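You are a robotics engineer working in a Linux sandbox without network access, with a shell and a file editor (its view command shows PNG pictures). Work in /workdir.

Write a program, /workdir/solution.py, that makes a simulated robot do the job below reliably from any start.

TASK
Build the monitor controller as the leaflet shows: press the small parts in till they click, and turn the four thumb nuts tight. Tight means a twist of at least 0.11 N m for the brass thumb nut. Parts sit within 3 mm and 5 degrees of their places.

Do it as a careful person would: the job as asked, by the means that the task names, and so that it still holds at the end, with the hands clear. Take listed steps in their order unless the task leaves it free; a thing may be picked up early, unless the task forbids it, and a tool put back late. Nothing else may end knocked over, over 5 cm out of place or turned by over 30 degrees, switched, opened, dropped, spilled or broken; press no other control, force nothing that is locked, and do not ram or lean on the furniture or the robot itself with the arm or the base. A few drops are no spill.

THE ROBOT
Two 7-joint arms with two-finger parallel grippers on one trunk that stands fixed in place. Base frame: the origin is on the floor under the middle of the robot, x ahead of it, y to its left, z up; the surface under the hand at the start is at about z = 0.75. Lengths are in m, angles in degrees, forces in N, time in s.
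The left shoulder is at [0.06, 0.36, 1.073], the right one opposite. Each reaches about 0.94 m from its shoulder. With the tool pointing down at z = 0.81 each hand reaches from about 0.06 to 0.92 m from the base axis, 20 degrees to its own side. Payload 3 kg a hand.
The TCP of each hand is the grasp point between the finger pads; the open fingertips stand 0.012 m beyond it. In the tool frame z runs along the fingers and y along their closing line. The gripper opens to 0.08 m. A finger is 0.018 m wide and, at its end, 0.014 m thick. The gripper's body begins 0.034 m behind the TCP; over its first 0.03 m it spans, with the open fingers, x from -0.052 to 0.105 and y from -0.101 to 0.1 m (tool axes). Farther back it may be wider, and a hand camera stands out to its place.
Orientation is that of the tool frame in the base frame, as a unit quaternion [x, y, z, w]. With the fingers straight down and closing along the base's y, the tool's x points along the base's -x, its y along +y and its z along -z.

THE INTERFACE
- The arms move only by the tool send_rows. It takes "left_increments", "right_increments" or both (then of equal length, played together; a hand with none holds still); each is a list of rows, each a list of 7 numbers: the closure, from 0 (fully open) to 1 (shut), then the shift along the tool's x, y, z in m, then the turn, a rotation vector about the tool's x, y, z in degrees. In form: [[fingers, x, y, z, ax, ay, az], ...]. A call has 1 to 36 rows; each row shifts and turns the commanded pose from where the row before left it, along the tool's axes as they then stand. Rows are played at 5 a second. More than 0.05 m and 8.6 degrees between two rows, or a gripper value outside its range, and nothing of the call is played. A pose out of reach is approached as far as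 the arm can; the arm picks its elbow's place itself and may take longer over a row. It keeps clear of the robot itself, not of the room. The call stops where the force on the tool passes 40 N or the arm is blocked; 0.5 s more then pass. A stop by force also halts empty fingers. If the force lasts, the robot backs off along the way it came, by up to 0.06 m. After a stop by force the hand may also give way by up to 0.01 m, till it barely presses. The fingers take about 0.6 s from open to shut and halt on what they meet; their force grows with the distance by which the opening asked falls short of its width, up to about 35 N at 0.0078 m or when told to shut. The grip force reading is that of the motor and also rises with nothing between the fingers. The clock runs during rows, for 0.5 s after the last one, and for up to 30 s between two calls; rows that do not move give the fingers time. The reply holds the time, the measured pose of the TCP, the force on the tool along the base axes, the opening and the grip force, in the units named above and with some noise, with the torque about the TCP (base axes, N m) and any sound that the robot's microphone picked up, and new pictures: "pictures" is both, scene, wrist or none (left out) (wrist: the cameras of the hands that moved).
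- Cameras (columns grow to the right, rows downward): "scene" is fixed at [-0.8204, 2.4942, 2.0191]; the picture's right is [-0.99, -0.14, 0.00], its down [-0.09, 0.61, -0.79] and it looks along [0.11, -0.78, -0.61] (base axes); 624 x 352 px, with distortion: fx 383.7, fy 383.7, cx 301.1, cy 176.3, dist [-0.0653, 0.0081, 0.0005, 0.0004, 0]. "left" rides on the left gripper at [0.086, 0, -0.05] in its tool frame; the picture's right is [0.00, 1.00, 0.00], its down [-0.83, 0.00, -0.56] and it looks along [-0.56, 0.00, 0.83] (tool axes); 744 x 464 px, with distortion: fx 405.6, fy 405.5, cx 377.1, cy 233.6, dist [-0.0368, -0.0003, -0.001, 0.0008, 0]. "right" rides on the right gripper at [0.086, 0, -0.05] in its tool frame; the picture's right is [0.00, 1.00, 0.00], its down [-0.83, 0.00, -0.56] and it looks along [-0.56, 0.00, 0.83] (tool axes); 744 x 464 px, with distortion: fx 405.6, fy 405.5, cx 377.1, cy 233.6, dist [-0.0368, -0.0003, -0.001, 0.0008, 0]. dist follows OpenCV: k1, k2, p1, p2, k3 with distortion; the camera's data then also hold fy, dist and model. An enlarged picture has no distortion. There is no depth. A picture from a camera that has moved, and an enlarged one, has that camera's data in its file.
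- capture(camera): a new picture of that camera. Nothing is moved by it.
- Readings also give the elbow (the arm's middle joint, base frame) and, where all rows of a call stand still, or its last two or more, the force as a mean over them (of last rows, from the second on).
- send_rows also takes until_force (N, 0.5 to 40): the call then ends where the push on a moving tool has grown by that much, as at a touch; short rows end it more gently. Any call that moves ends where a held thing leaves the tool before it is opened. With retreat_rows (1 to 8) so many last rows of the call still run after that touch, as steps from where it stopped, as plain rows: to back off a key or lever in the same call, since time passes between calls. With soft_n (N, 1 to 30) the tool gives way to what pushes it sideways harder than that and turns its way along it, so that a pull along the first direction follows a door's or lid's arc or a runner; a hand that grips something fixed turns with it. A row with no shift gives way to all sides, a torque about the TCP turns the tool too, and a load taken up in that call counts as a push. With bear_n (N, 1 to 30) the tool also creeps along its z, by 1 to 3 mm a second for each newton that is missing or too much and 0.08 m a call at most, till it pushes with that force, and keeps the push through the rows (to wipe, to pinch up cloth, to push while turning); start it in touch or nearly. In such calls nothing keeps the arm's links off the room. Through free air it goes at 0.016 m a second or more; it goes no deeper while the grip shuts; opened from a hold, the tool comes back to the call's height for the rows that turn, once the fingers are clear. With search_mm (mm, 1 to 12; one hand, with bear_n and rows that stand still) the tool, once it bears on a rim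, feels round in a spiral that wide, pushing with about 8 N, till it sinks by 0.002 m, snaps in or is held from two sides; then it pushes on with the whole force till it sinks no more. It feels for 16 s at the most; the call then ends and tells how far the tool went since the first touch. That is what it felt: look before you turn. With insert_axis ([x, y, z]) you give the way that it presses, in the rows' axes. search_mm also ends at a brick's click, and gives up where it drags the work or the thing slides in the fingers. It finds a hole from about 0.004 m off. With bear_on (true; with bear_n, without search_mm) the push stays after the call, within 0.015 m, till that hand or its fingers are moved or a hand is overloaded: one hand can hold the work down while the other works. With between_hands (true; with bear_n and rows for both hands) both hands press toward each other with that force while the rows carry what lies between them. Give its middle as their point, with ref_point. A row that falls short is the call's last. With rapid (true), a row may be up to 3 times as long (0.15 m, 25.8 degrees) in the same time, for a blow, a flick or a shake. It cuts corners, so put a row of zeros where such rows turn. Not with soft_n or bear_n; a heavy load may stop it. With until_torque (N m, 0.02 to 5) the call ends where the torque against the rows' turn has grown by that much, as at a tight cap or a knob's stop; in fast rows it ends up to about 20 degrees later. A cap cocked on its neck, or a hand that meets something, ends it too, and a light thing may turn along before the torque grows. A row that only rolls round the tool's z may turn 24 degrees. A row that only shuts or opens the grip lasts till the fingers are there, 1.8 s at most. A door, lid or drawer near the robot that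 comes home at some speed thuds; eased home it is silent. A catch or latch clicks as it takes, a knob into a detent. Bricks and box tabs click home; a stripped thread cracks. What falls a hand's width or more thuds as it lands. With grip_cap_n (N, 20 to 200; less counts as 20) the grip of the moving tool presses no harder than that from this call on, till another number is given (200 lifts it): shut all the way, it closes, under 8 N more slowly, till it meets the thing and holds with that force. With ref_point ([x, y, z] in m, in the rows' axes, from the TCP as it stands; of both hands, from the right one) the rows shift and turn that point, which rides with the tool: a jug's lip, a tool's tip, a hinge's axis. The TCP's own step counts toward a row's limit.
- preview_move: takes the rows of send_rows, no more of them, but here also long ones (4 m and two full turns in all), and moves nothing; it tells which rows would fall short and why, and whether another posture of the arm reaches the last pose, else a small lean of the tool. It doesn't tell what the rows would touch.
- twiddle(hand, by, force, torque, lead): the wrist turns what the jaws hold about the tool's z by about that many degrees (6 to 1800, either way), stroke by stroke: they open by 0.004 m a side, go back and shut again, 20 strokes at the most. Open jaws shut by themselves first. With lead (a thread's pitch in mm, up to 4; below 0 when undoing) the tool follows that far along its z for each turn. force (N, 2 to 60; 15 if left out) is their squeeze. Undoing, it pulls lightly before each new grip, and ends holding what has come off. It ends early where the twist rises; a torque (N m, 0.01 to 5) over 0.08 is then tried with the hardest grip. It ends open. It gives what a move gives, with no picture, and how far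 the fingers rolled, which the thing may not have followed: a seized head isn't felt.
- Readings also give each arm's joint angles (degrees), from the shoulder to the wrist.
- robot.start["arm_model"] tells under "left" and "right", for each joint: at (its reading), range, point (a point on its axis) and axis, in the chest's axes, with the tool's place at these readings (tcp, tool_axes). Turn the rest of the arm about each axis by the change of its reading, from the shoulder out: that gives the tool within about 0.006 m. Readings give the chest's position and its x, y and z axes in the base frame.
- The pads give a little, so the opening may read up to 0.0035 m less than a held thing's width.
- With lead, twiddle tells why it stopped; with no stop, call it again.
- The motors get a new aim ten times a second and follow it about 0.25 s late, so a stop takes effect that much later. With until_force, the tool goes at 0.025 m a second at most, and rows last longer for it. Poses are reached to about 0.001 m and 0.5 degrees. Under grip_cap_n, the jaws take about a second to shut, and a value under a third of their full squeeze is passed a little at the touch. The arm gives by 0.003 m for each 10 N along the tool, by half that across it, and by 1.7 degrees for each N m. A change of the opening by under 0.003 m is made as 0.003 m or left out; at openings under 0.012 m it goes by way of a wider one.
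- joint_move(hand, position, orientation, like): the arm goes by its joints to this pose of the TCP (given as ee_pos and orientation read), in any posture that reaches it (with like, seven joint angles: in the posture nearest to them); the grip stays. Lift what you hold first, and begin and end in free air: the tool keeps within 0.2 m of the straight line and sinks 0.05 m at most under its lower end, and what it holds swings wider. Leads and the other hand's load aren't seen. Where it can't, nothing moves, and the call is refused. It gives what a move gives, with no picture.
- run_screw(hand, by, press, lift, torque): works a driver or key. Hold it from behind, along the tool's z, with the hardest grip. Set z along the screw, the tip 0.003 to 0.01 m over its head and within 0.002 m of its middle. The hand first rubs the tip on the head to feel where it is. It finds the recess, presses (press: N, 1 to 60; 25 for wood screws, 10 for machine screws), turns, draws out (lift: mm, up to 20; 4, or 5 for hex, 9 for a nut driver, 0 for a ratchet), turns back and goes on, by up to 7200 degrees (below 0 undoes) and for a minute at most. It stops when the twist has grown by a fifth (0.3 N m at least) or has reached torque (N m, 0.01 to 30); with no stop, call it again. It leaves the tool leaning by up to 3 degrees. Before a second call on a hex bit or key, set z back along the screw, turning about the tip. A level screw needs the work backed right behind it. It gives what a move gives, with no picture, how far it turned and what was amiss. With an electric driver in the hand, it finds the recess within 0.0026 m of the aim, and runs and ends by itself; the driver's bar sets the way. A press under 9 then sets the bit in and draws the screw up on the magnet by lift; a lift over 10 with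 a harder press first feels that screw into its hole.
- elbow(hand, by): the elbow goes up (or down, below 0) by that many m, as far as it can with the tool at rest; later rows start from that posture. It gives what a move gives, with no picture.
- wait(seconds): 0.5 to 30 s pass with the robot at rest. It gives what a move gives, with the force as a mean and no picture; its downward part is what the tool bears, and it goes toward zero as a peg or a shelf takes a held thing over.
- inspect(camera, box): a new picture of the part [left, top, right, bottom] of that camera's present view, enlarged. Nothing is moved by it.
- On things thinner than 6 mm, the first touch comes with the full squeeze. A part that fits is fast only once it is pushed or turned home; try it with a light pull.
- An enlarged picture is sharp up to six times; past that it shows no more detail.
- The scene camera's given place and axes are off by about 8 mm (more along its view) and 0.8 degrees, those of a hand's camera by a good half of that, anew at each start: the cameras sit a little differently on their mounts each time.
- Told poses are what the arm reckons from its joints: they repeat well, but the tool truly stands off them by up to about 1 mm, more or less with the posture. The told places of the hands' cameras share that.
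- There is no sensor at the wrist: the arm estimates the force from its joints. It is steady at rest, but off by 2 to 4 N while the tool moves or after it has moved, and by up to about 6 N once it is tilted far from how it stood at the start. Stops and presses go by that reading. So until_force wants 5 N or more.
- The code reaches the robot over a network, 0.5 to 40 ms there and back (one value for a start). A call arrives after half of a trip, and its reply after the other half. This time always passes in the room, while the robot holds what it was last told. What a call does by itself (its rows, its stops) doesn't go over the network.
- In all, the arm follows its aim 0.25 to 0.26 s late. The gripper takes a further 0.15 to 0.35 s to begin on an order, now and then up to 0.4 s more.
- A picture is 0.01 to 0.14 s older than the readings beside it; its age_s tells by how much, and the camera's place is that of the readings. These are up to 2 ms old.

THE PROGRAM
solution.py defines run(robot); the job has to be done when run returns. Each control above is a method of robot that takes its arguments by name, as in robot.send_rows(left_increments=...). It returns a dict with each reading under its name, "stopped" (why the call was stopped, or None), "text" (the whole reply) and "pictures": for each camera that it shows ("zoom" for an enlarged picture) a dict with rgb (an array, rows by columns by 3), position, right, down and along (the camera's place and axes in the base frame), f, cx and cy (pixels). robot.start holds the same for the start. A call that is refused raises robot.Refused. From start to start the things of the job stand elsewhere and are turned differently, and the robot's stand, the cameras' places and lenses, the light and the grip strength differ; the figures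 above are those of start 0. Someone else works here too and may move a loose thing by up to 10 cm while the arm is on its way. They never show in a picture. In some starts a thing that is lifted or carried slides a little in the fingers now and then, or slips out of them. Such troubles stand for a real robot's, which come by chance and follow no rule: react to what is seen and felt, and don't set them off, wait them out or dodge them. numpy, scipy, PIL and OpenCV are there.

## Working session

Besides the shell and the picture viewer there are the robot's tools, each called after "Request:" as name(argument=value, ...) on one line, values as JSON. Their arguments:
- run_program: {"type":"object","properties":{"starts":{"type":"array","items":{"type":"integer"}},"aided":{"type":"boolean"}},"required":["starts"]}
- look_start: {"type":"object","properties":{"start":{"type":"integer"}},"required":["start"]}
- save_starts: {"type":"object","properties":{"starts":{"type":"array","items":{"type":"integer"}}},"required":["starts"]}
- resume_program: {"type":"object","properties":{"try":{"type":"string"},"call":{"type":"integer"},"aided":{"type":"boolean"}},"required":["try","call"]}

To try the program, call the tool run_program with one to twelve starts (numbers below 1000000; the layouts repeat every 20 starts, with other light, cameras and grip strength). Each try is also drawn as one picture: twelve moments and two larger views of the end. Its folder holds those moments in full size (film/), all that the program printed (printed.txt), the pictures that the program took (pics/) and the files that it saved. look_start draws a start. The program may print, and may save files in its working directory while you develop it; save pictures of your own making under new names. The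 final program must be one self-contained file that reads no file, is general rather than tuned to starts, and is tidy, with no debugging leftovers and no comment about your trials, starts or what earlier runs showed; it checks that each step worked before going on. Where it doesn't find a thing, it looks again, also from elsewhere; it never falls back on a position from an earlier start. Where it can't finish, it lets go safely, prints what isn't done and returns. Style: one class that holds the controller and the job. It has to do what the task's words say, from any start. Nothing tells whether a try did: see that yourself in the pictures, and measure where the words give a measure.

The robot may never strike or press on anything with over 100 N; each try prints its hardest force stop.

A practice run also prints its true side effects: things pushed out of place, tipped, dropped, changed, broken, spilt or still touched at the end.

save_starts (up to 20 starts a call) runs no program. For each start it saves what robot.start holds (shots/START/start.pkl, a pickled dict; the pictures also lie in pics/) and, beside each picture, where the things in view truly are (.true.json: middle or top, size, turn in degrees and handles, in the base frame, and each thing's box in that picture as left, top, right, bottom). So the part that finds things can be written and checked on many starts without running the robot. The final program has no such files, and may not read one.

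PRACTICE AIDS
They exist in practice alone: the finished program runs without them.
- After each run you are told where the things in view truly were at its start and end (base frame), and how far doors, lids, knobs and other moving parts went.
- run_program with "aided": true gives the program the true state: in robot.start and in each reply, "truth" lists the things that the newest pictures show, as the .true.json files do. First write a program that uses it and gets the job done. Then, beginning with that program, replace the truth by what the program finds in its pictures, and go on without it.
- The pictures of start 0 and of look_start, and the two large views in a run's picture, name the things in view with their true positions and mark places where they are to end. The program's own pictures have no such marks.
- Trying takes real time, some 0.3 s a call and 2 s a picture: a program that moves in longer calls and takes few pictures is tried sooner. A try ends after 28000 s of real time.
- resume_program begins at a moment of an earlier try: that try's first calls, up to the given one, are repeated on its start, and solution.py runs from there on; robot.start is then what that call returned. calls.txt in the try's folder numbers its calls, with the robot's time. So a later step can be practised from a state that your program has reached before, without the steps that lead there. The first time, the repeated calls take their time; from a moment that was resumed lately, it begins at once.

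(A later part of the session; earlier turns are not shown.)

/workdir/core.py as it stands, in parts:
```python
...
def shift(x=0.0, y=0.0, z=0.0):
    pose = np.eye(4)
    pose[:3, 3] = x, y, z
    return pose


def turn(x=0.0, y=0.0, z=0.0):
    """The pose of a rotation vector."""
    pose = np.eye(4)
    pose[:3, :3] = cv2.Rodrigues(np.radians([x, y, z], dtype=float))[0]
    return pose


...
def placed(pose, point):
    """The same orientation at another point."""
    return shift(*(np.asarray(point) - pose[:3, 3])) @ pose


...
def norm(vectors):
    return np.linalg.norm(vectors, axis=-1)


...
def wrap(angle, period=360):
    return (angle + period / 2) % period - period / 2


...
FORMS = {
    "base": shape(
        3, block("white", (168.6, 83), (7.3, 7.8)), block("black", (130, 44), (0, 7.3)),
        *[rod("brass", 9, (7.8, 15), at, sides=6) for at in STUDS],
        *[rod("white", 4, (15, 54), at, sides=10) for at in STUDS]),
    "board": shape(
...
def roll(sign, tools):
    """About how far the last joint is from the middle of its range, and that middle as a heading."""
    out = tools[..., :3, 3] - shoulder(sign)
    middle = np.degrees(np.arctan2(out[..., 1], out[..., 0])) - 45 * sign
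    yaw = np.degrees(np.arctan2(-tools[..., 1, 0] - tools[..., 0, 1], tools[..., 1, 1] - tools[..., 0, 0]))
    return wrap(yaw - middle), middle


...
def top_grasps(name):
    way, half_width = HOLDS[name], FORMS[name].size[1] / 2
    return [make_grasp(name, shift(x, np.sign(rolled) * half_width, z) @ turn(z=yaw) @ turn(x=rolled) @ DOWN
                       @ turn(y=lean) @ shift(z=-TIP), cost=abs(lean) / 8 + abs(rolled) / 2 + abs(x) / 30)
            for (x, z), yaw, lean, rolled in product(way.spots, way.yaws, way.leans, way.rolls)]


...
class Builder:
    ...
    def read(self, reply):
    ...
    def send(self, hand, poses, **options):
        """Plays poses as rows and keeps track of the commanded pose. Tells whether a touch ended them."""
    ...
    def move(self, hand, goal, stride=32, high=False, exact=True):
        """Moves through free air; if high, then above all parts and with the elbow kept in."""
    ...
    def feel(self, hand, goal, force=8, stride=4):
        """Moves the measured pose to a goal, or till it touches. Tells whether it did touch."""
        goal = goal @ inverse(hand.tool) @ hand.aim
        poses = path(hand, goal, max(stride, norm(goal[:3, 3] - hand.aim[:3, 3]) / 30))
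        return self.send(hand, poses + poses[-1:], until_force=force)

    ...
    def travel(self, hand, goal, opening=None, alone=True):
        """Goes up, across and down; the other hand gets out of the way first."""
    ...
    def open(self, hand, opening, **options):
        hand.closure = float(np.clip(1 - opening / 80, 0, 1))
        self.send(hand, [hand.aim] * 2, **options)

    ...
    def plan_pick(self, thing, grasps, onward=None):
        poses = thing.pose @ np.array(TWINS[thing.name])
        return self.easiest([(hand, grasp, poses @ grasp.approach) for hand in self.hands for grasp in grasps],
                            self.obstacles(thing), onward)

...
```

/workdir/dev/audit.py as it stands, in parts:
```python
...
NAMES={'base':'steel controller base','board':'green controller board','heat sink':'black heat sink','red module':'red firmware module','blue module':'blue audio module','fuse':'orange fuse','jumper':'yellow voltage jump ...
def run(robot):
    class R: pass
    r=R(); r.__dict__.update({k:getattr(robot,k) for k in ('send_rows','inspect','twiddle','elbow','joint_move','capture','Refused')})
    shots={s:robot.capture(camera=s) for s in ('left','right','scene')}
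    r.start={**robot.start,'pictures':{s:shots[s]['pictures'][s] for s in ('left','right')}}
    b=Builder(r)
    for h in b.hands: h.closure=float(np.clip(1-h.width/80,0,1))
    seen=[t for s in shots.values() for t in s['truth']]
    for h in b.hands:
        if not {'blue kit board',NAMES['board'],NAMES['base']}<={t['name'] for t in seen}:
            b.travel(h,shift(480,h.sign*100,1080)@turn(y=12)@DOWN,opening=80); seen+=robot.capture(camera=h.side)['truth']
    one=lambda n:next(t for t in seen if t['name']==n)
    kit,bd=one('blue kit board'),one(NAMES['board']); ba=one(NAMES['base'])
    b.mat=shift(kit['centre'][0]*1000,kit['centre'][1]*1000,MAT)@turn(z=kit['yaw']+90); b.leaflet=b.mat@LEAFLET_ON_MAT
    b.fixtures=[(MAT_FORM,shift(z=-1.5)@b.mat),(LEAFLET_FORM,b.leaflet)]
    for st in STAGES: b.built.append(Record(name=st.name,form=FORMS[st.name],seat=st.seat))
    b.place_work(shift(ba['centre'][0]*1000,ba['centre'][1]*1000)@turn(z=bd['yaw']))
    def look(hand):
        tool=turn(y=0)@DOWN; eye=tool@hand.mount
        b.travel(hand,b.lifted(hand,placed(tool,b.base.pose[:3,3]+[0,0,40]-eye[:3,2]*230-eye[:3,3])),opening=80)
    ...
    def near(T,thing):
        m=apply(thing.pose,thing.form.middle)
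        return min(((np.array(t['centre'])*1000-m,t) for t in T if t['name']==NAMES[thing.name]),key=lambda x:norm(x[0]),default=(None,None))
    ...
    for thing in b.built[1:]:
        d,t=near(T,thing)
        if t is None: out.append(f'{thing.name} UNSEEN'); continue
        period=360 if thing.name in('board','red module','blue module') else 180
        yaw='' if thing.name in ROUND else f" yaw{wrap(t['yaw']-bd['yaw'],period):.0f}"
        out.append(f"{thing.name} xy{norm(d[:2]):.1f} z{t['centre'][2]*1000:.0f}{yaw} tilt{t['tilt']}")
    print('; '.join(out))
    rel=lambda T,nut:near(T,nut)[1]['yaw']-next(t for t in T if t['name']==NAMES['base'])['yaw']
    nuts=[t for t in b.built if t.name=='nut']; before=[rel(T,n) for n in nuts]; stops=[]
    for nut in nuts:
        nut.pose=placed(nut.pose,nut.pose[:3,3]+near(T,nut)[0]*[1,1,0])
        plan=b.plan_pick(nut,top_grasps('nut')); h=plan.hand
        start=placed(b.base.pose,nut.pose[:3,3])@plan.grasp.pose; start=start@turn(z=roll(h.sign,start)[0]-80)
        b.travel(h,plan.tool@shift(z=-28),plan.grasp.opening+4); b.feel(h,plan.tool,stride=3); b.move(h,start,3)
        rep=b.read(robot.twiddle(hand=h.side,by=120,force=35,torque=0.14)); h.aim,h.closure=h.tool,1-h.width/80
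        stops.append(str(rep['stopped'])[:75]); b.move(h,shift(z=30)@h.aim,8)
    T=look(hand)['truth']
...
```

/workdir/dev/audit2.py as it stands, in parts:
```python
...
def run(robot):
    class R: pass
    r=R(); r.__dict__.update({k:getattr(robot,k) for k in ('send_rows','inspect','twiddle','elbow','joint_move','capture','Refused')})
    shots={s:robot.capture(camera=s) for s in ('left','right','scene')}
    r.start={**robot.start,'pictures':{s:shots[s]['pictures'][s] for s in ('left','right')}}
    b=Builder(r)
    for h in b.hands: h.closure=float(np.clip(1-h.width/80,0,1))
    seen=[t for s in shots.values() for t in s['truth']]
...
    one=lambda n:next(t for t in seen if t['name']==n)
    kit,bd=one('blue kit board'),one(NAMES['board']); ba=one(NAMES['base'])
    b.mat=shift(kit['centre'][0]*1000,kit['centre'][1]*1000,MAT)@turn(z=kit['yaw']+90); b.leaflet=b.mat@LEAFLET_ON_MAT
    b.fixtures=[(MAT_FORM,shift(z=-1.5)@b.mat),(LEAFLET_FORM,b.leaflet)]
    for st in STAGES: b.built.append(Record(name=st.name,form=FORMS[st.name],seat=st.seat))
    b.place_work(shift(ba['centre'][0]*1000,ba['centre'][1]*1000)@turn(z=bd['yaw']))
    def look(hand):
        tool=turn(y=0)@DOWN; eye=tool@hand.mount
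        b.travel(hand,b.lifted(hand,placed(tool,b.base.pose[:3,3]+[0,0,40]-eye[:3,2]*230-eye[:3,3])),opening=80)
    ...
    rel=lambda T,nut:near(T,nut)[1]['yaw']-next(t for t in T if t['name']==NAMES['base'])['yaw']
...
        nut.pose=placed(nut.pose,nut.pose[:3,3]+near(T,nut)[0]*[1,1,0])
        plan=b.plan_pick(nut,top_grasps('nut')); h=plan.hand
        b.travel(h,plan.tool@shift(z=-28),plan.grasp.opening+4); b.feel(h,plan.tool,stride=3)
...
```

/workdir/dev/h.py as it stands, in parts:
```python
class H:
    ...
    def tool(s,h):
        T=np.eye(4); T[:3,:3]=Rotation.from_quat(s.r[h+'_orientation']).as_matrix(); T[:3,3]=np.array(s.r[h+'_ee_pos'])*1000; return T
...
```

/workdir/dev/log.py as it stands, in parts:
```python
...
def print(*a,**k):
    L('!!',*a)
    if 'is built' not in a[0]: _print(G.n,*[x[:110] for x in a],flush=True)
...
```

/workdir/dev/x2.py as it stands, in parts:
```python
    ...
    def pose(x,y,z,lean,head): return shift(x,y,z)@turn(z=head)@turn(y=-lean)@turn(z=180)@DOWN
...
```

Request:
resume_program(try="069_start196", call=883, aided=true)

```text
start 196: the program ran to its end; ended at 1889 s after 37 calls; force stops 0; side effects: none; picture: runs/079_start196/film.png
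truly, at the start (base frame, m): steel controller base middle [0.762, 0.096, 0.784], turned 177.0 degrees; green controller board middle [0.566, 0.322, 0.768], turned -59.0 degrees; white spacer middle [0.663, 0.319, 0.771], turned -159.0 degrees; white spacer middle [0.676, 0.457, 0.764], turned 37.0 degrees; white spacer middle [0.655, 0.001, 0.771], turned 170.0 degrees; white spacer middle [0.67, 0.203, 0.771], turned -5.0 degrees; clear cover middle [0.716, 0.31, 0.767], turned -90.0 degrees; black heat sink middle [0.53, 0.207, 0.763], turned 10.0 degrees; red firmware module middle [0.719, -0.107, 0.76], turned -161.0 degrees; blue audio module middle [0.565, -0.125, 0.76], turned 47.0 degrees; orange fuse middle [0.541, -0.055, 0.76], turned -46.0 degrees; yellow voltage jumper middle [0.8, -0.201, 0.761], turned -159.0 degrees; brass thumb nut middle [0.868, -0.009, 0.758], turned 88.0 degrees; brass thumb nut middle [0.771, -0.164, 0.763], turned -174.0 degrees; brass thumb nut middle [0.633, -0.206, 0.763], turned -119.0 degrees; brass thumb nut middle [0.672, -0.187, 0.763], turned -123.0 degrees
truly, at the end (base frame, m): steel controller base middle [0.725, 0.105, 0.784], turned 176.0 degrees; green controller board middle [0.725, 0.104, 0.779], turned -4.0 degrees; white spacer middle [0.661, 0.088, 0.788], turned 168.0 degrees; white spacer middle [0.79, 0.122, 0.788], turned 48.0 degrees; white spacer middle [0.786, 0.078, 0.788], turned -163.0 degrees; white spacer middle [0.664, 0.132, 0.788], turned -11.0 degrees; clear cover middle [0.725, 0.105, 0.803], turned -5.0 degrees; black heat sink middle [0.713, 0.108, 0.784], turned -4.0 degrees; red firmware module middle [0.679, 0.112, 0.786], turned 176.0 degrees; blue audio module middle [0.745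, 0.106, 0.786], turned 176.0 degrees; orange fuse middle [0.779, 0.104, 0.784], turned 176.0 degrees; yellow voltage jumper middle [0.769, 0.122, 0.786], turned 176.0 degrees; brass thumb nut middle [0.789, 0.122, 0.811], turned 18.0 degrees; brass thumb nut middle [0.786, 0.078, 0.811], turned -171.0 degrees; brass thumb nut middle [0.664, 0.131, 0.811], turned -151.0 degrees; brass thumb nut middle [0.66, 0.087, 0.811], turned -151.0 degrees
board xy1.0 z779 yaw0 tilt0; heat sink xy0.9 z784 yaw0 tilt0; blue module xy0.5 z786 yaw-180 tilt1; red module xy0.4 z786 yaw-180 tilt1; fuse xy1.2 z784 yaw0 tilt0; jumper xy1.0 z786 yaw0 tilt0; spacer xy0.7 z788 tilt0; spacer xy0.7 z788 tilt0; spacer xy0.7 z788 tilt0; spacer xy0.8 z788 tilt0; cover xy0.0 z803 yaw-1 tilt0; nut xy0.8 z811 tilt0; nut xy0.5 z811 tilt0; nut xy0.7 z811 tilt0; nut xy0.7 z811 tilt0
nuts turned by [-1, -1, -3, -2] {'the twist at the wrist rose to the torque asked for'}
```

Request:
resume_program(try="069_start198", call=800, aided=true)

```text
start 198: the program ran to its end; ended at 1731 s after 36 calls; force stops 0; side effects: none; picture: runs/080_start198/film.png
truly, at the start (base frame, m): steel controller base middle [0.57, 0.086, 0.784], turned 87.0 degrees; green controller board middle [0.495, 0.299, 0.772], turned -150.0 degrees; white spacer middle [0.728, 0.389, 0.771], turned -74.0 degrees; white spacer middle [0.643, 0.447, 0.764], turned -38.0 degrees; white spacer middle [0.698, 0.005, 0.771], turned -8.0 degrees; white spacer middle [0.683, 0.12, 0.771], turned 87.0 degrees; clear cover middle [0.621, 0.302, 0.767], turned -91.0 degrees; black heat sink middle [0.728, 0.166, 0.766], turned 92.0 degrees; red firmware module middle [0.698, -0.196, 0.76], turned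 158.0 degrees; blue audio module middle [0.606, -0.161, 0.76], turned 162.0 degrees; orange fuse middle [0.741, 0.122, 0.76], turned -103.0 degrees; yellow voltage jumper middle [0.568, -0.216, 0.761], turned -4.0 degrees; brass thumb nut middle [0.428, 0.092, 0.758], turned 90.0 degrees; brass thumb nut middle [0.546, -0.173, 0.763], turned -174.0 degrees; brass thumb nut middle [0.628, -0.098, 0.763], turned 139.0 degrees; brass thumb nut middle [0.711, -0.118, 0.763], turned 150.0 degrees
truly, at the end (base frame, m): steel controller base middle [0.567, 0.083, 0.784], turned 88.0 degrees; green controller board middle [0.567, 0.084, 0.779], turned 88.0 degrees; white spacer middle [0.544, 0.021, 0.788], turned -130.0 degrees; white spacer middle [0.548, 0.147, 0.788], turned -66.0 degrees; white spacer middle [0.591, 0.146, 0.788], turned 33.0 degrees; white spacer middle [0.587, 0.019, 0.788], turned 79.0 degrees; clear cover middle [0.568, 0.084, 0.803], turned -92.0 degrees; black heat sink middle [0.563, 0.072, 0.784], turned 88.0 degrees; red firmware module middle [0.561, 0.038, 0.786], turned -92.0 degrees; blue audio module middle [0.564, 0.104, 0.786], turned -92.0 degrees; orange fuse middle [0.565, 0.138, 0.784], turned 88.0 degrees; yellow voltage jumper middle [0.548, 0.127, 0.786], turned 88.0 degrees; brass thumb nut middle [0.547, 0.147, 0.811], turned 2.0 degrees; brass thumb nut middle [0.587, 0.02, 0.811], turned 171.0 degrees; brass thumb nut middle [0.591, 0.146, 0.811], turned 145.0 degrees; brass thumb nut middle [0.543, 0.021, 0.811], turned 146.0 degrees
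board xy0.0 z779 yaw0 tilt0; heat sink xy0.6 z784 yaw0 tilt0; blue module xy0.8 z786 yaw-180 tilt0; red module xy0.5 z786 yaw-180 tilt0; fuse xy0.9 z784 yaw0 tilt1; jumper xy0.2 z786 yaw0 tilt0; spacer xy0.3 z788 tilt0; spacer xy1.4 z788 tilt0; spacer xy0.3 z788 tilt0; spacer xy0.8 z788 tilt0; cover xy1.0 z803 yaw0 tilt0; nut xy0.3 z811 tilt0; nut xy0.3 z811 tilt0; nut xy0.3 z811 tilt0; nut xy0.8 z811 tilt0
nuts turned by [-3, 6, -3, -3] {'the twist at the wrist rose to the torque asked for'}
```

```bash
cd /workdir && ls runs/066_start142/pics | head -4; python3 - <<'EOF'
s=open('dev/audit.py').read()
a=s.index("    for h in b.hands:\n        if not {"); z=s.index("    one=lambda n:")
s=s[:a]+"""    if not any(t['name']=='blue kit board' for t in seen): seen.append(dict(name='blue kit board',centre=[0.648 if seen[0]['centre'][0]<0.68 else 0.698,-0.005],yaw=-90))
"""+s[z:]
a=s.index("    nuts=[t for t in b.built")
s=s[:a]+'''    def twist(h,n):
        return float(np.mean([b.read(robot.send_rows(**{h.side+'_increments':[[h.closure,0,0,0,0,0,0]]}))[h.side+'_wrist_torque'][2] for _ in range(n)]))
    for nut in [t for t in b.built if t.name=='nut']:
        nut.pose=placed(nut.pose,nut.pose[:3,3]+near(T,nut)[0]*[1,1,0])
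        plan=b.plan_pick(nut,top_grasps('nut')); h=plan.hand
        b.travel(h,plan.tool@shift(z=-28),plan.grasp.opening+4); b.feel(h,plan.tool,stride=3)
        def angle():
            S=robot.capture(camera=h.side)['truth']; sp=Record(name='spacer',form=FORMS['spacer'],pose=shift(z=-31)@nut.pose)
            ref=[t for t in S if t['name'] in(NAMES['base'],NAMES['cover'])]
            d,t=near(S,nut)
            return t['yaw'] if t and norm(d)<6 else np.nan
        a0=angle(); zero=twist(h,8); b.open(h,0,grip_cap_n=200); row=[f'grip {twist(h,6)-zero:+.2f}/{wrap(angle()-a0):.0f}']
        for step in range(8):
            b.send(h,[h.aim@turn(z=1.5)]*2); row.append(f'{twist(h,5)-zero:+.2f}/{wrap(angle()-a0):.0f}')
        print('N m/deg:',*row)
        b.open(h,plan.grasp.opening+4); b.move(h,shift(z=30)@h.aim,8)
'''
open('dev/audit2.py','w').write(s)
EOF
cat core.py dev/audit2.py > solution.py && python3 -c "import ast;ast.parse(open('solution.py').read())"
```

```text
000_left.json
000_left.png
000_right.json
000_right.png
```

Request:
resume_program(try="069_start193", call=942, aided=true)

```text
start 193: the program ran to its end; ended at 2125 s after 328 calls; force stops 0; side effects: none; picture: runs/081_start193/film.png
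truly, at the start (base frame, m): steel controller base middle [0.669, 0.069, 0.784], turned -99.0 degrees; green controller board middle [0.529, 0.255, 0.77], turned 58.0 degrees; white spacer middle [0.686, 0.41, 0.764], turned 93.0 degrees; white spacer middle [0.635, 0.404, 0.764], turned -105.0 degrees; white spacer middle [0.763, 0.054, 0.771], turned -103.0 degrees; white spacer middle [0.748, 0.19, 0.771], turned -90.0 degrees; clear cover middle [0.666, 0.26, 0.767], turned -90.0 degrees; red firmware module middle [0.68, -0.251, 0.76], turned 81.0 degrees; orange fuse middle [0.555, 0.08, 0.76], turned 124.0 degrees; yellow voltage jumper middle [0.709, -0.233, 0.761], turned -61.0 degrees; brass thumb nut middle [0.582, 0.127, 0.763], turned -16.0 degrees; brass thumb nut middle [0.61, -0.214, 0.763], turned 153.0 degrees; brass thumb nut middle [0.788, -0.143, 0.763], turned -29.0 degrees; brass thumb nut middle [0.771, -0.229, 0.763], turned -35.0 degrees; blue kit board middle [0.648, 0.045, 0.758], turned -90.0 degrees; leaflet middle [0.931, 0.039, 0.883], turned -88.0 degrees
truly, at the end (base frame, m): steel controller base middle [0.666, 0.066, 0.784], turned -98.0 degrees; green controller board middle [0.667, 0.066, 0.779], turned 81.0 degrees; white spacer middle [0.697, 0.126, 0.788], turned 103.0 degrees; white spacer middle [0.654, 0.132, 0.788], turned -135.0 degrees; white spacer middle [0.636, 0.007, 0.788], turned -95.0 degrees; white spacer middle [0.679, 0.001, 0.788], turned -98.0 degrees; clear cover middle [0.667, 0.067, 0.803], turned -98.0 degrees; black heat sink middle [0.662, 0.055, 0.784], turned -99.0 degrees; red firmware module middle [0.656, 0.021, 0.786], turned -98.0 degrees; blue audio module middle [0.667, 0.087,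 0.786], turned -98.0 degrees; orange fuse middle [0.671, 0.12, 0.784], turned 81.0 degrees; yellow voltage jumper middle [0.653, 0.111, 0.786], turned 81.0 degrees; brass thumb nut middle [0.654, 0.132, 0.811], turned -56.0 degrees; brass thumb nut middle [0.697, 0.125, 0.811], turned -27.0 degrees; blue kit board middle [0.648, 0.045, 0.758], turned -90.0 degrees; leaflet middle [0.931, 0.039, 0.883], turned -88.0 degrees
board xy1.0 z779 yaw0 tilt0; heat sink xy0.6 z784 yaw1 tilt0; blue module xy0.4 z786 yaw-179 tilt1; red module xy1.2 z786 yaw-179 tilt0; fuse xy1.1 z784 yaw0 tilt2; jumper xy1.2 z786 yaw0 tilt0; spacer xy1.2 z788 tilt0; spacer xy2.0 z788 tilt0; spacer xy0.6 z788 tilt0; spacer xy0.7 z788 tilt0; cover xy1.0 z803 yaw1 tilt0; nut xy0.4 z811 tilt0; nut xy1.4 z811 tilt0; nut xy0.6 z811 tilt0; nut xy1.3 z811 tilt0
N m/deg: grip -0.01/0 -0.00/0 -0.13/1 -0.05/1 +0.06/2 +0.01/2 +0.03/2 +0.15/2 +0.19/1
N m/deg: grip +0.02/0 +0.00/0 +0.01/-1 -0.10/-2 -0.21/-3 -0.15/-4 -0.07/-6 -0.08/-7 -0.03/-8
N m/deg: grip +0.06/0 +0.04/0 -0.02/0 +0.05/-1 +0.15/-1 -0.02/-1 +0.02/-1 +0.03/-1 -0.08/-1
N m/deg: grip -0.02/1 +0.02/1 +0.10/0 +0.17/0 +0.16/-1 +0.12/-3 +0.12/-4 +0.10/-5 +0.09/-7
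```

```bash
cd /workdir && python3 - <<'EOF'
s=open('dev/audit2.py').read()
a=s.index("    def twist(h,n):")
s=s[:a]+'''    for nut in [t for t in b.built if t.name=='nut']:
        nut.pose=placed(nut.pose,nut.pose[:3,3]+near(T,nut)[0]*[1,1,0])
        plan=b.plan_pick(nut,top_grasps('nut')); h=plan.hand
        start=placed(b.base.pose,nut.pose[:3,3])@plan.grasp.pose; start=start@turn(z=roll(h.sign,start)[0]-20)
        b.travel(h,plan.tool@shift(z=-28),plan.grasp.opening+4); b.feel(h,plan.tool,stride=3); b.move(h,start,3)
        def angle():
            S=robot.capture(camera=h.side)['truth']; d,t=near(S,nut)
            ref=[u['yaw'] for u in S if u['name']==NAMES['base']] or [ba['yaw']]
            return t['yaw']-ref[0] if t and norm(d)<8 else np.nan
        a0=angle(); row=[]
        for by,torque in ((-110,None),(200,0.11),(120,0.16),(120,0.22)):
            rep=b.read(robot.twiddle(hand=h.side,by=by,force=60 if by<0 else 35,**({'torque':torque} if torque else {})))
            h.aim,h.closure=h.tool,1-h.width/80; b.move(h,start,3)
            row.append(f"{torque or 'undo'}: {wrap(angle()-a0):+.0f} ({str(rep['stopped'])[-22:]})")
        print('degrees looser than the program left it:',*row)
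        b.move(h,shift(z=30)@h.aim,8)
'''
open('dev/audit3.py','w').write(s)
EOF
cat core.py dev/audit3.py > solution.py && python3 -c "import ast;ast.parse(open('solution.py').read())"
```

```text
(no output)
```

Request:
resume_program(try="069_start193", call=942, aided=true)

```text
start 193: the program ran to its end; ended at 2177 s after 88 calls; force stops 0; side effects: none; picture: runs/082_start193/film.png
truly, at the start (base frame, m): steel controller base middle [0.669, 0.069, 0.784], turned -99.0 degrees; green controller board middle [0.529, 0.255, 0.77], turned 58.0 degrees; white spacer middle [0.686, 0.41, 0.764], turned 93.0 degrees; white spacer middle [0.635, 0.404, 0.764], turned -105.0 degrees; white spacer middle [0.763, 0.054, 0.771], turned -103.0 degrees; white spacer middle [0.748, 0.19, 0.771], turned -90.0 degrees; clear cover middle [0.666, 0.26, 0.767], turned -90.0 degrees; red firmware module middle [0.68, -0.251, 0.76], turned 81.0 degrees; orange fuse middle [0.555, 0.08, 0.76], turned 124.0 degrees; yellow voltage jumper middle [0.709, -0.233, 0.761], turned -61.0 degrees; brass thumb nut middle [0.582, 0.127, 0.763], turned -16.0 degrees; brass thumb nut middle [0.61, -0.214, 0.763], turned 153.0 degrees; brass thumb nut middle [0.788, -0.143, 0.763], turned -29.0 degrees; brass thumb nut middle [0.771, -0.229, 0.763], turned -35.0 degrees; blue kit board middle [0.648, 0.045, 0.758], turned -90.0 degrees; leaflet middle [0.931, 0.039, 0.883], turned -88.0 degrees
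truly, at the end (base frame, m): steel controller base middle [0.666, 0.066, 0.784], turned -99.0 degrees; green controller board middle [0.666, 0.066, 0.779], turned 81.0 degrees; white spacer middle [0.697, 0.126, 0.788], turned 102.0 degrees; white spacer middle [0.654, 0.132, 0.788], turned -135.0 degrees; white spacer middle [0.635, 0.007, 0.788], turned -95.0 degrees; clear cover middle [0.667, 0.067, 0.803], turned -99.0 degrees; black heat sink middle [0.661, 0.055, 0.784], turned -99.0 degrees; red firmware module middle [0.655, 0.021, 0.786], turned -98.0 degrees; blue audio module middle [0.666, 0.086, 0.786], turned -98.0 degrees; orange fuse middle [0.671, 0.12, 0.784], turned 81.0 degrees; yellow voltage jumper middle [0.652, 0.111, 0.786], turned 81.0 degrees; brass thumb nut middle [0.653, 0.132, 0.811], turned -54.0 degrees; brass thumb nut middle [0.697, 0.125, 0.811], turned -31.0 degrees; brass thumb nut middle [0.635, 0.007, 0.811], turned -28.0 degrees; blue kit board middle [0.648, 0.045, 0.758], turned -90.0 degrees; leaflet middle [0.931, 0.039, 0.883], turned -88.0 degrees
board xy1.0 z779 yaw0 tilt0; heat sink xy0.6 z784 yaw1 tilt0; blue module xy0.4 z786 yaw-179 tilt1; red module xy1.2 z786 yaw-179 tilt0; fuse xy1.1 z784 yaw0 tilt2; jumper xy1.2 z786 yaw0 tilt0; spacer xy1.2 z788 tilt0; spacer xy2.0 z788 tilt0; spacer xy0.6 z788 tilt0; spacer xy0.7 z788 tilt0; cover xy1.0 z803 yaw1 tilt0; nut xy0.4 z811 tilt0; nut xy1.4 z811 tilt0; nut xy0.6 z811 tilt0; nut xy1.3 z811 tilt0
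degrees looser than the program left it: undo: +0 (lip, at about 0.20 N m) 0.11: -1 (o the torque asked for) 0.16: -4 (o the torque asked for) 0.22: -9 (o the torque asked for)
degrees looser than the program left it: undo: +83 (None) 0.11: +16 (o the torque asked for) 0.16: +12 (o the torque asked for) 0.22: +3 (o the torque asked for)
degrees looser than the program left it: undo: +11 (lip, at about 0.19 N m) 0.11: +3 (o the torque asked for) 0.16: +1 (o the torque asked for) 0.22: -5 (o the torque asked for)
degrees looser than the program left it: undo: +88 (None) 0.11: +9 (o the torque asked for) 0.16: +6 (o the torque asked for) 0.22: -5 (o the torque asked for)
```

```bash
cd /workdir && cp final_069.py solution.py && md5sum solution.py runs/069_start193/solution.py
```

```text
5c060bd58a0f07c3127cbe57f1915a48  solution.py
5c060bd58a0f07c3127cbe57f1915a48  runs/069_start193/solution.py
```

```bash
cd /workdir && python3 - <<'EOF'
s=open('dev/audit.py').read()
a=s.index("    for h in b.hands:\n        if not {"); z=s.index("    one=lambda n:")
s=s[:a]+"""    if not any(t['name']=='blue kit board' for t in seen):
        x=next(t for t in seen if t['name']==NAMES['base'])['centre'][0]
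        seen.append(dict(name='blue kit board',centre=[0.648 if x<0.68 else 0.698,-0.005],yaw=-90))
"""+s[z:]
open('dev/audit.py','w').write(s)
EOF
cat core.py dev/audit.py > solution.py && python3 -c "import ast;ast.parse(open('solution.py').read())"
```

```text
(no output)
```

Request:
resume_program(try="069_start182", call=793, aided=true)

```text
start 182: the program ran to its end; ended at 1709 s after 41 calls; force stops 0; side effects: none; picture: runs/083_start182/film.png
truly, at the start (base frame, m): steel controller base middle [0.661, 0.007, 0.784], turned -143.0 degrees; green controller board middle [0.501, 0.186, 0.764], turned 107.0 degrees; white spacer middle [0.593, 0.313, 0.771], turned -121.0 degrees; white spacer middle [0.748, 0.232, 0.771], turned -90.0 degrees; white spacer middle [0.524, 0.082, 0.771], turned 180.0 degrees; white spacer middle [0.718, 0.143, 0.771], turned -156.0 degrees; clear cover middle [0.666, 0.21, 0.767], turned -90.0 degrees; black heat sink middle [0.637, -0.113, 0.766], turned 166.0 degrees; red firmware module middle [0.612, -0.279, 0.76], turned 124.0 degrees; blue audio module middle [0.721, -0.179, 0.76], turned 155.0 degrees; yellow voltage jumper middle [0.768, -0.188, 0.761], turned 81.0 degrees; brass thumb nut middle [0.479, -0.072, 0.756], turned 72.0 degrees; brass thumb nut middle [0.668, -0.246, 0.763], turned 0.0 degrees; brass thumb nut middle [0.551, -0.247, 0.763], turned -96.0 degrees; brass thumb nut middle [0.582, -0.19, 0.763], turned -166.0 degrees; blue kit board middle [0.648, -0.005, 0.758], turned -90.0 degrees
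truly, at the end (base frame, m): steel controller base middle [0.66, 0.009, 0.784], turned -143.0 degrees; green controller board middle [0.661, 0.009, 0.779], turned 37.0 degrees; white spacer middle [0.724, 0.03, 0.788], turned -139.0 degrees; white spacer middle [0.624, -0.047, 0.788], turned -107.0 degrees; white spacer middle [0.698, 0.064, 0.788], turned 137.0 degrees; white spacer middle [0.596, -0.012, 0.788], turned -152.0 degrees; clear cover middle [0.661, 0.009, 0.803], turned -143.0 degrees; black heat sink middle [0.65, 0.004, 0.784], turned -143.0 degrees; red firmware module middle [0.622, -0.016, 0.786], turned -143.0 degrees; blue audio module middle [0.675, 0.023, 0.786], turned -143.0 degrees; orange fuse middle [0.702, 0.045, 0.784], turned 37.0 degrees; yellow voltage jumper middle [0.683, 0.051, 0.786], turned 37.0 degrees; brass thumb nut middle [0.697, 0.064, 0.811], turned 131.0 degrees; brass thumb nut middle [0.623, -0.047, 0.811], turned -26.0 degrees; brass thumb nut middle [0.724, 0.029, 0.811], turned -88.0 degrees; brass thumb nut middle [0.597, -0.012, 0.811], turned -171.0 degrees
board xy1.0 z779 yaw0 tilt0; heat sink xy0.9 z784 yaw0 tilt0; blue module xy1.0 z786 yaw-180 tilt0; red module xy0.6 z786 yaw-180 tilt0; fuse xy1.3 z784 yaw-1 tilt1; jumper xy0.4 z786 yaw0 tilt0; spacer xy0.5 z788 tilt0; spacer xy0.6 z788 tilt0; spacer xy0.9 z788 tilt0; spacer xy0.5 z788 tilt0; cover xy1.0 z803 yaw0 tilt0; nut xy0.5 z811 tilt0; nut xy0.6 z811 tilt0; nut xy0.9 z811 tilt0; nut xy0.5 z811 tilt0
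nuts turned by [-2, -1, -3, 0] {'the twist at the wrist rose to the torque asked for'}
```

Request:
resume_program(try="069_start189", call=913, aided=true)

```text
start 189: the program ran to its end; ended at 1953 s after 53 calls; force stops 0; side effects: none; picture: runs/084_start189/film.png
truly, at the start (base frame, m): steel controller base middle [0.701, 0.022, 0.784], turned -96.0 degrees; green controller board middle [0.571, 0.03, 0.764], turned -72.0 degrees; white spacer middle [0.671, 0.375, 0.764], turned 122.0 degrees; white spacer middle [0.692, 0.417, 0.764], turned -134.0 degrees; white spacer middle [0.845, 0.208, 0.771], turned 142.0 degrees; white spacer middle [0.787, -0.025, 0.771], turned 61.0 degrees; clear cover middle [0.716, 0.21, 0.767], turned -90.0 degrees; black heat sink middle [0.575, -0.098, 0.766], turned -166.0 degrees; red firmware module middle [0.724, -0.244, 0.76], turned -16.0 degrees; blue audio module middle [0.782, -0.243, 0.76], turned 72.0 degrees; orange fuse middle [0.847, -0.116, 0.76], turned -105.0 degrees; yellow voltage jumper middle [0.566, -0.243, 0.761], turned -149.0 degrees; brass thumb nut middle [0.605, 0.153, 0.763], turned -24.0 degrees; brass thumb nut middle [0.564, -0.197, 0.763], turned -169.0 degrees; brass thumb nut middle [0.706, -0.166, 0.763], turned 170.0 degrees; brass thumb nut middle [0.634, -0.303, 0.763], turned 102.0 degrees
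truly, at the end (base frame, m): steel controller base middle [0.697, 0.02, 0.784], turned -97.0 degrees; green controller board middle [0.696, 0.019, 0.779], turned -97.0 degrees; white spacer middle [0.667, -0.04, 0.788], turned 121.0 degrees; white spacer middle [0.71, -0.046, 0.788], turned -170.0 degrees; white spacer middle [0.683, 0.084, 0.788], turned 104.0 degrees; white spacer middle [0.726, 0.079, 0.788], turned 72.0 degrees; clear cover middle [0.697, 0.019, 0.803], turned -97.0 degrees; black heat sink middle [0.7, 0.031, 0.784], turned -97.0 degrees; red firmware module middle [0.706, 0.064, 0.786], turned 83.0 degrees; blue audio module middle [0.696, -0.001, 0.786], turned 83.0 degrees; orange fuse middle [0.693, -0.035, 0.784], turned 83.0 degrees; yellow voltage jumper middle [0.711, -0.026, 0.786], turned 83.0 degrees; brass thumb nut middle [0.667, -0.04, 0.811], turned -52.0 degrees; brass thumb nut middle [0.71, -0.045, 0.811], turned 158.0 degrees; brass thumb nut middle [0.726, 0.08, 0.811], turned -164.0 degrees; brass thumb nut middle [0.683, 0.085, 0.811], turned 118.0 degrees
board xy1.0 z779 yaw0 tilt0; heat sink xy0.7 z784 yaw0 tilt0; blue module xy0.9 z786 yaw-180 tilt0; red module xy0.5 z786 yaw-180 tilt0; fuse xy1.0 z784 yaw0 tilt2; jumper xy0.4 z786 yaw0 tilt0; spacer xy0.3 z788 tilt0; spacer xy0.5 z788 tilt0; spacer xy0.5 z788 tilt0; spacer xy0.3 z788 tilt0; cover xy0.0 z803 yaw0 tilt0; nut xy0.8 z811 tilt0; nut xy0.5 z811 tilt0; nut xy0.5 z811 tilt0; nut xy0.3 z811 tilt0
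nuts turned by [-1, -1, -1, -1] {'the twist at the wrist rose to the torque asked for'}
```

```bash
cd /workdir && cp final_069.py solution.py && for r in runs/069_*; do cmp $r/solution.py solution.py || echo differs; done; grep -c -E "truth|pickle|imwrite" solution.py; tail -3 solution.py; grep -H Trouble runs/069_*/printed.txt | cut -c1-150
```

```text
0

def run(robot):
    Builder(robot).build()
runs/069_start184/printed.txt:Trouble with the board: stopped in row 2 (right hand): the force on the tool passed its limit at 40 N (the readings are 
runs/069_start189/printed.txt:Trouble with the blue module: the blue module has moved
runs/069_start190/printed.txt:Trouble with the spacer: the spacer isn't where it was seen
runs/069_start191/printed.txt:Trouble with the nut: the nut has come off its stud
runs/069_start193/printed.txt:Trouble with the spacer: stopped in row 5 (left hand): the held thing left the tool; the commanded pose is now the measu
runs/069_start193/printed.txt:Trouble with the cover: stopped in row 5 (left hand): the held thing left the tool; the commanded pose is now the measur
```

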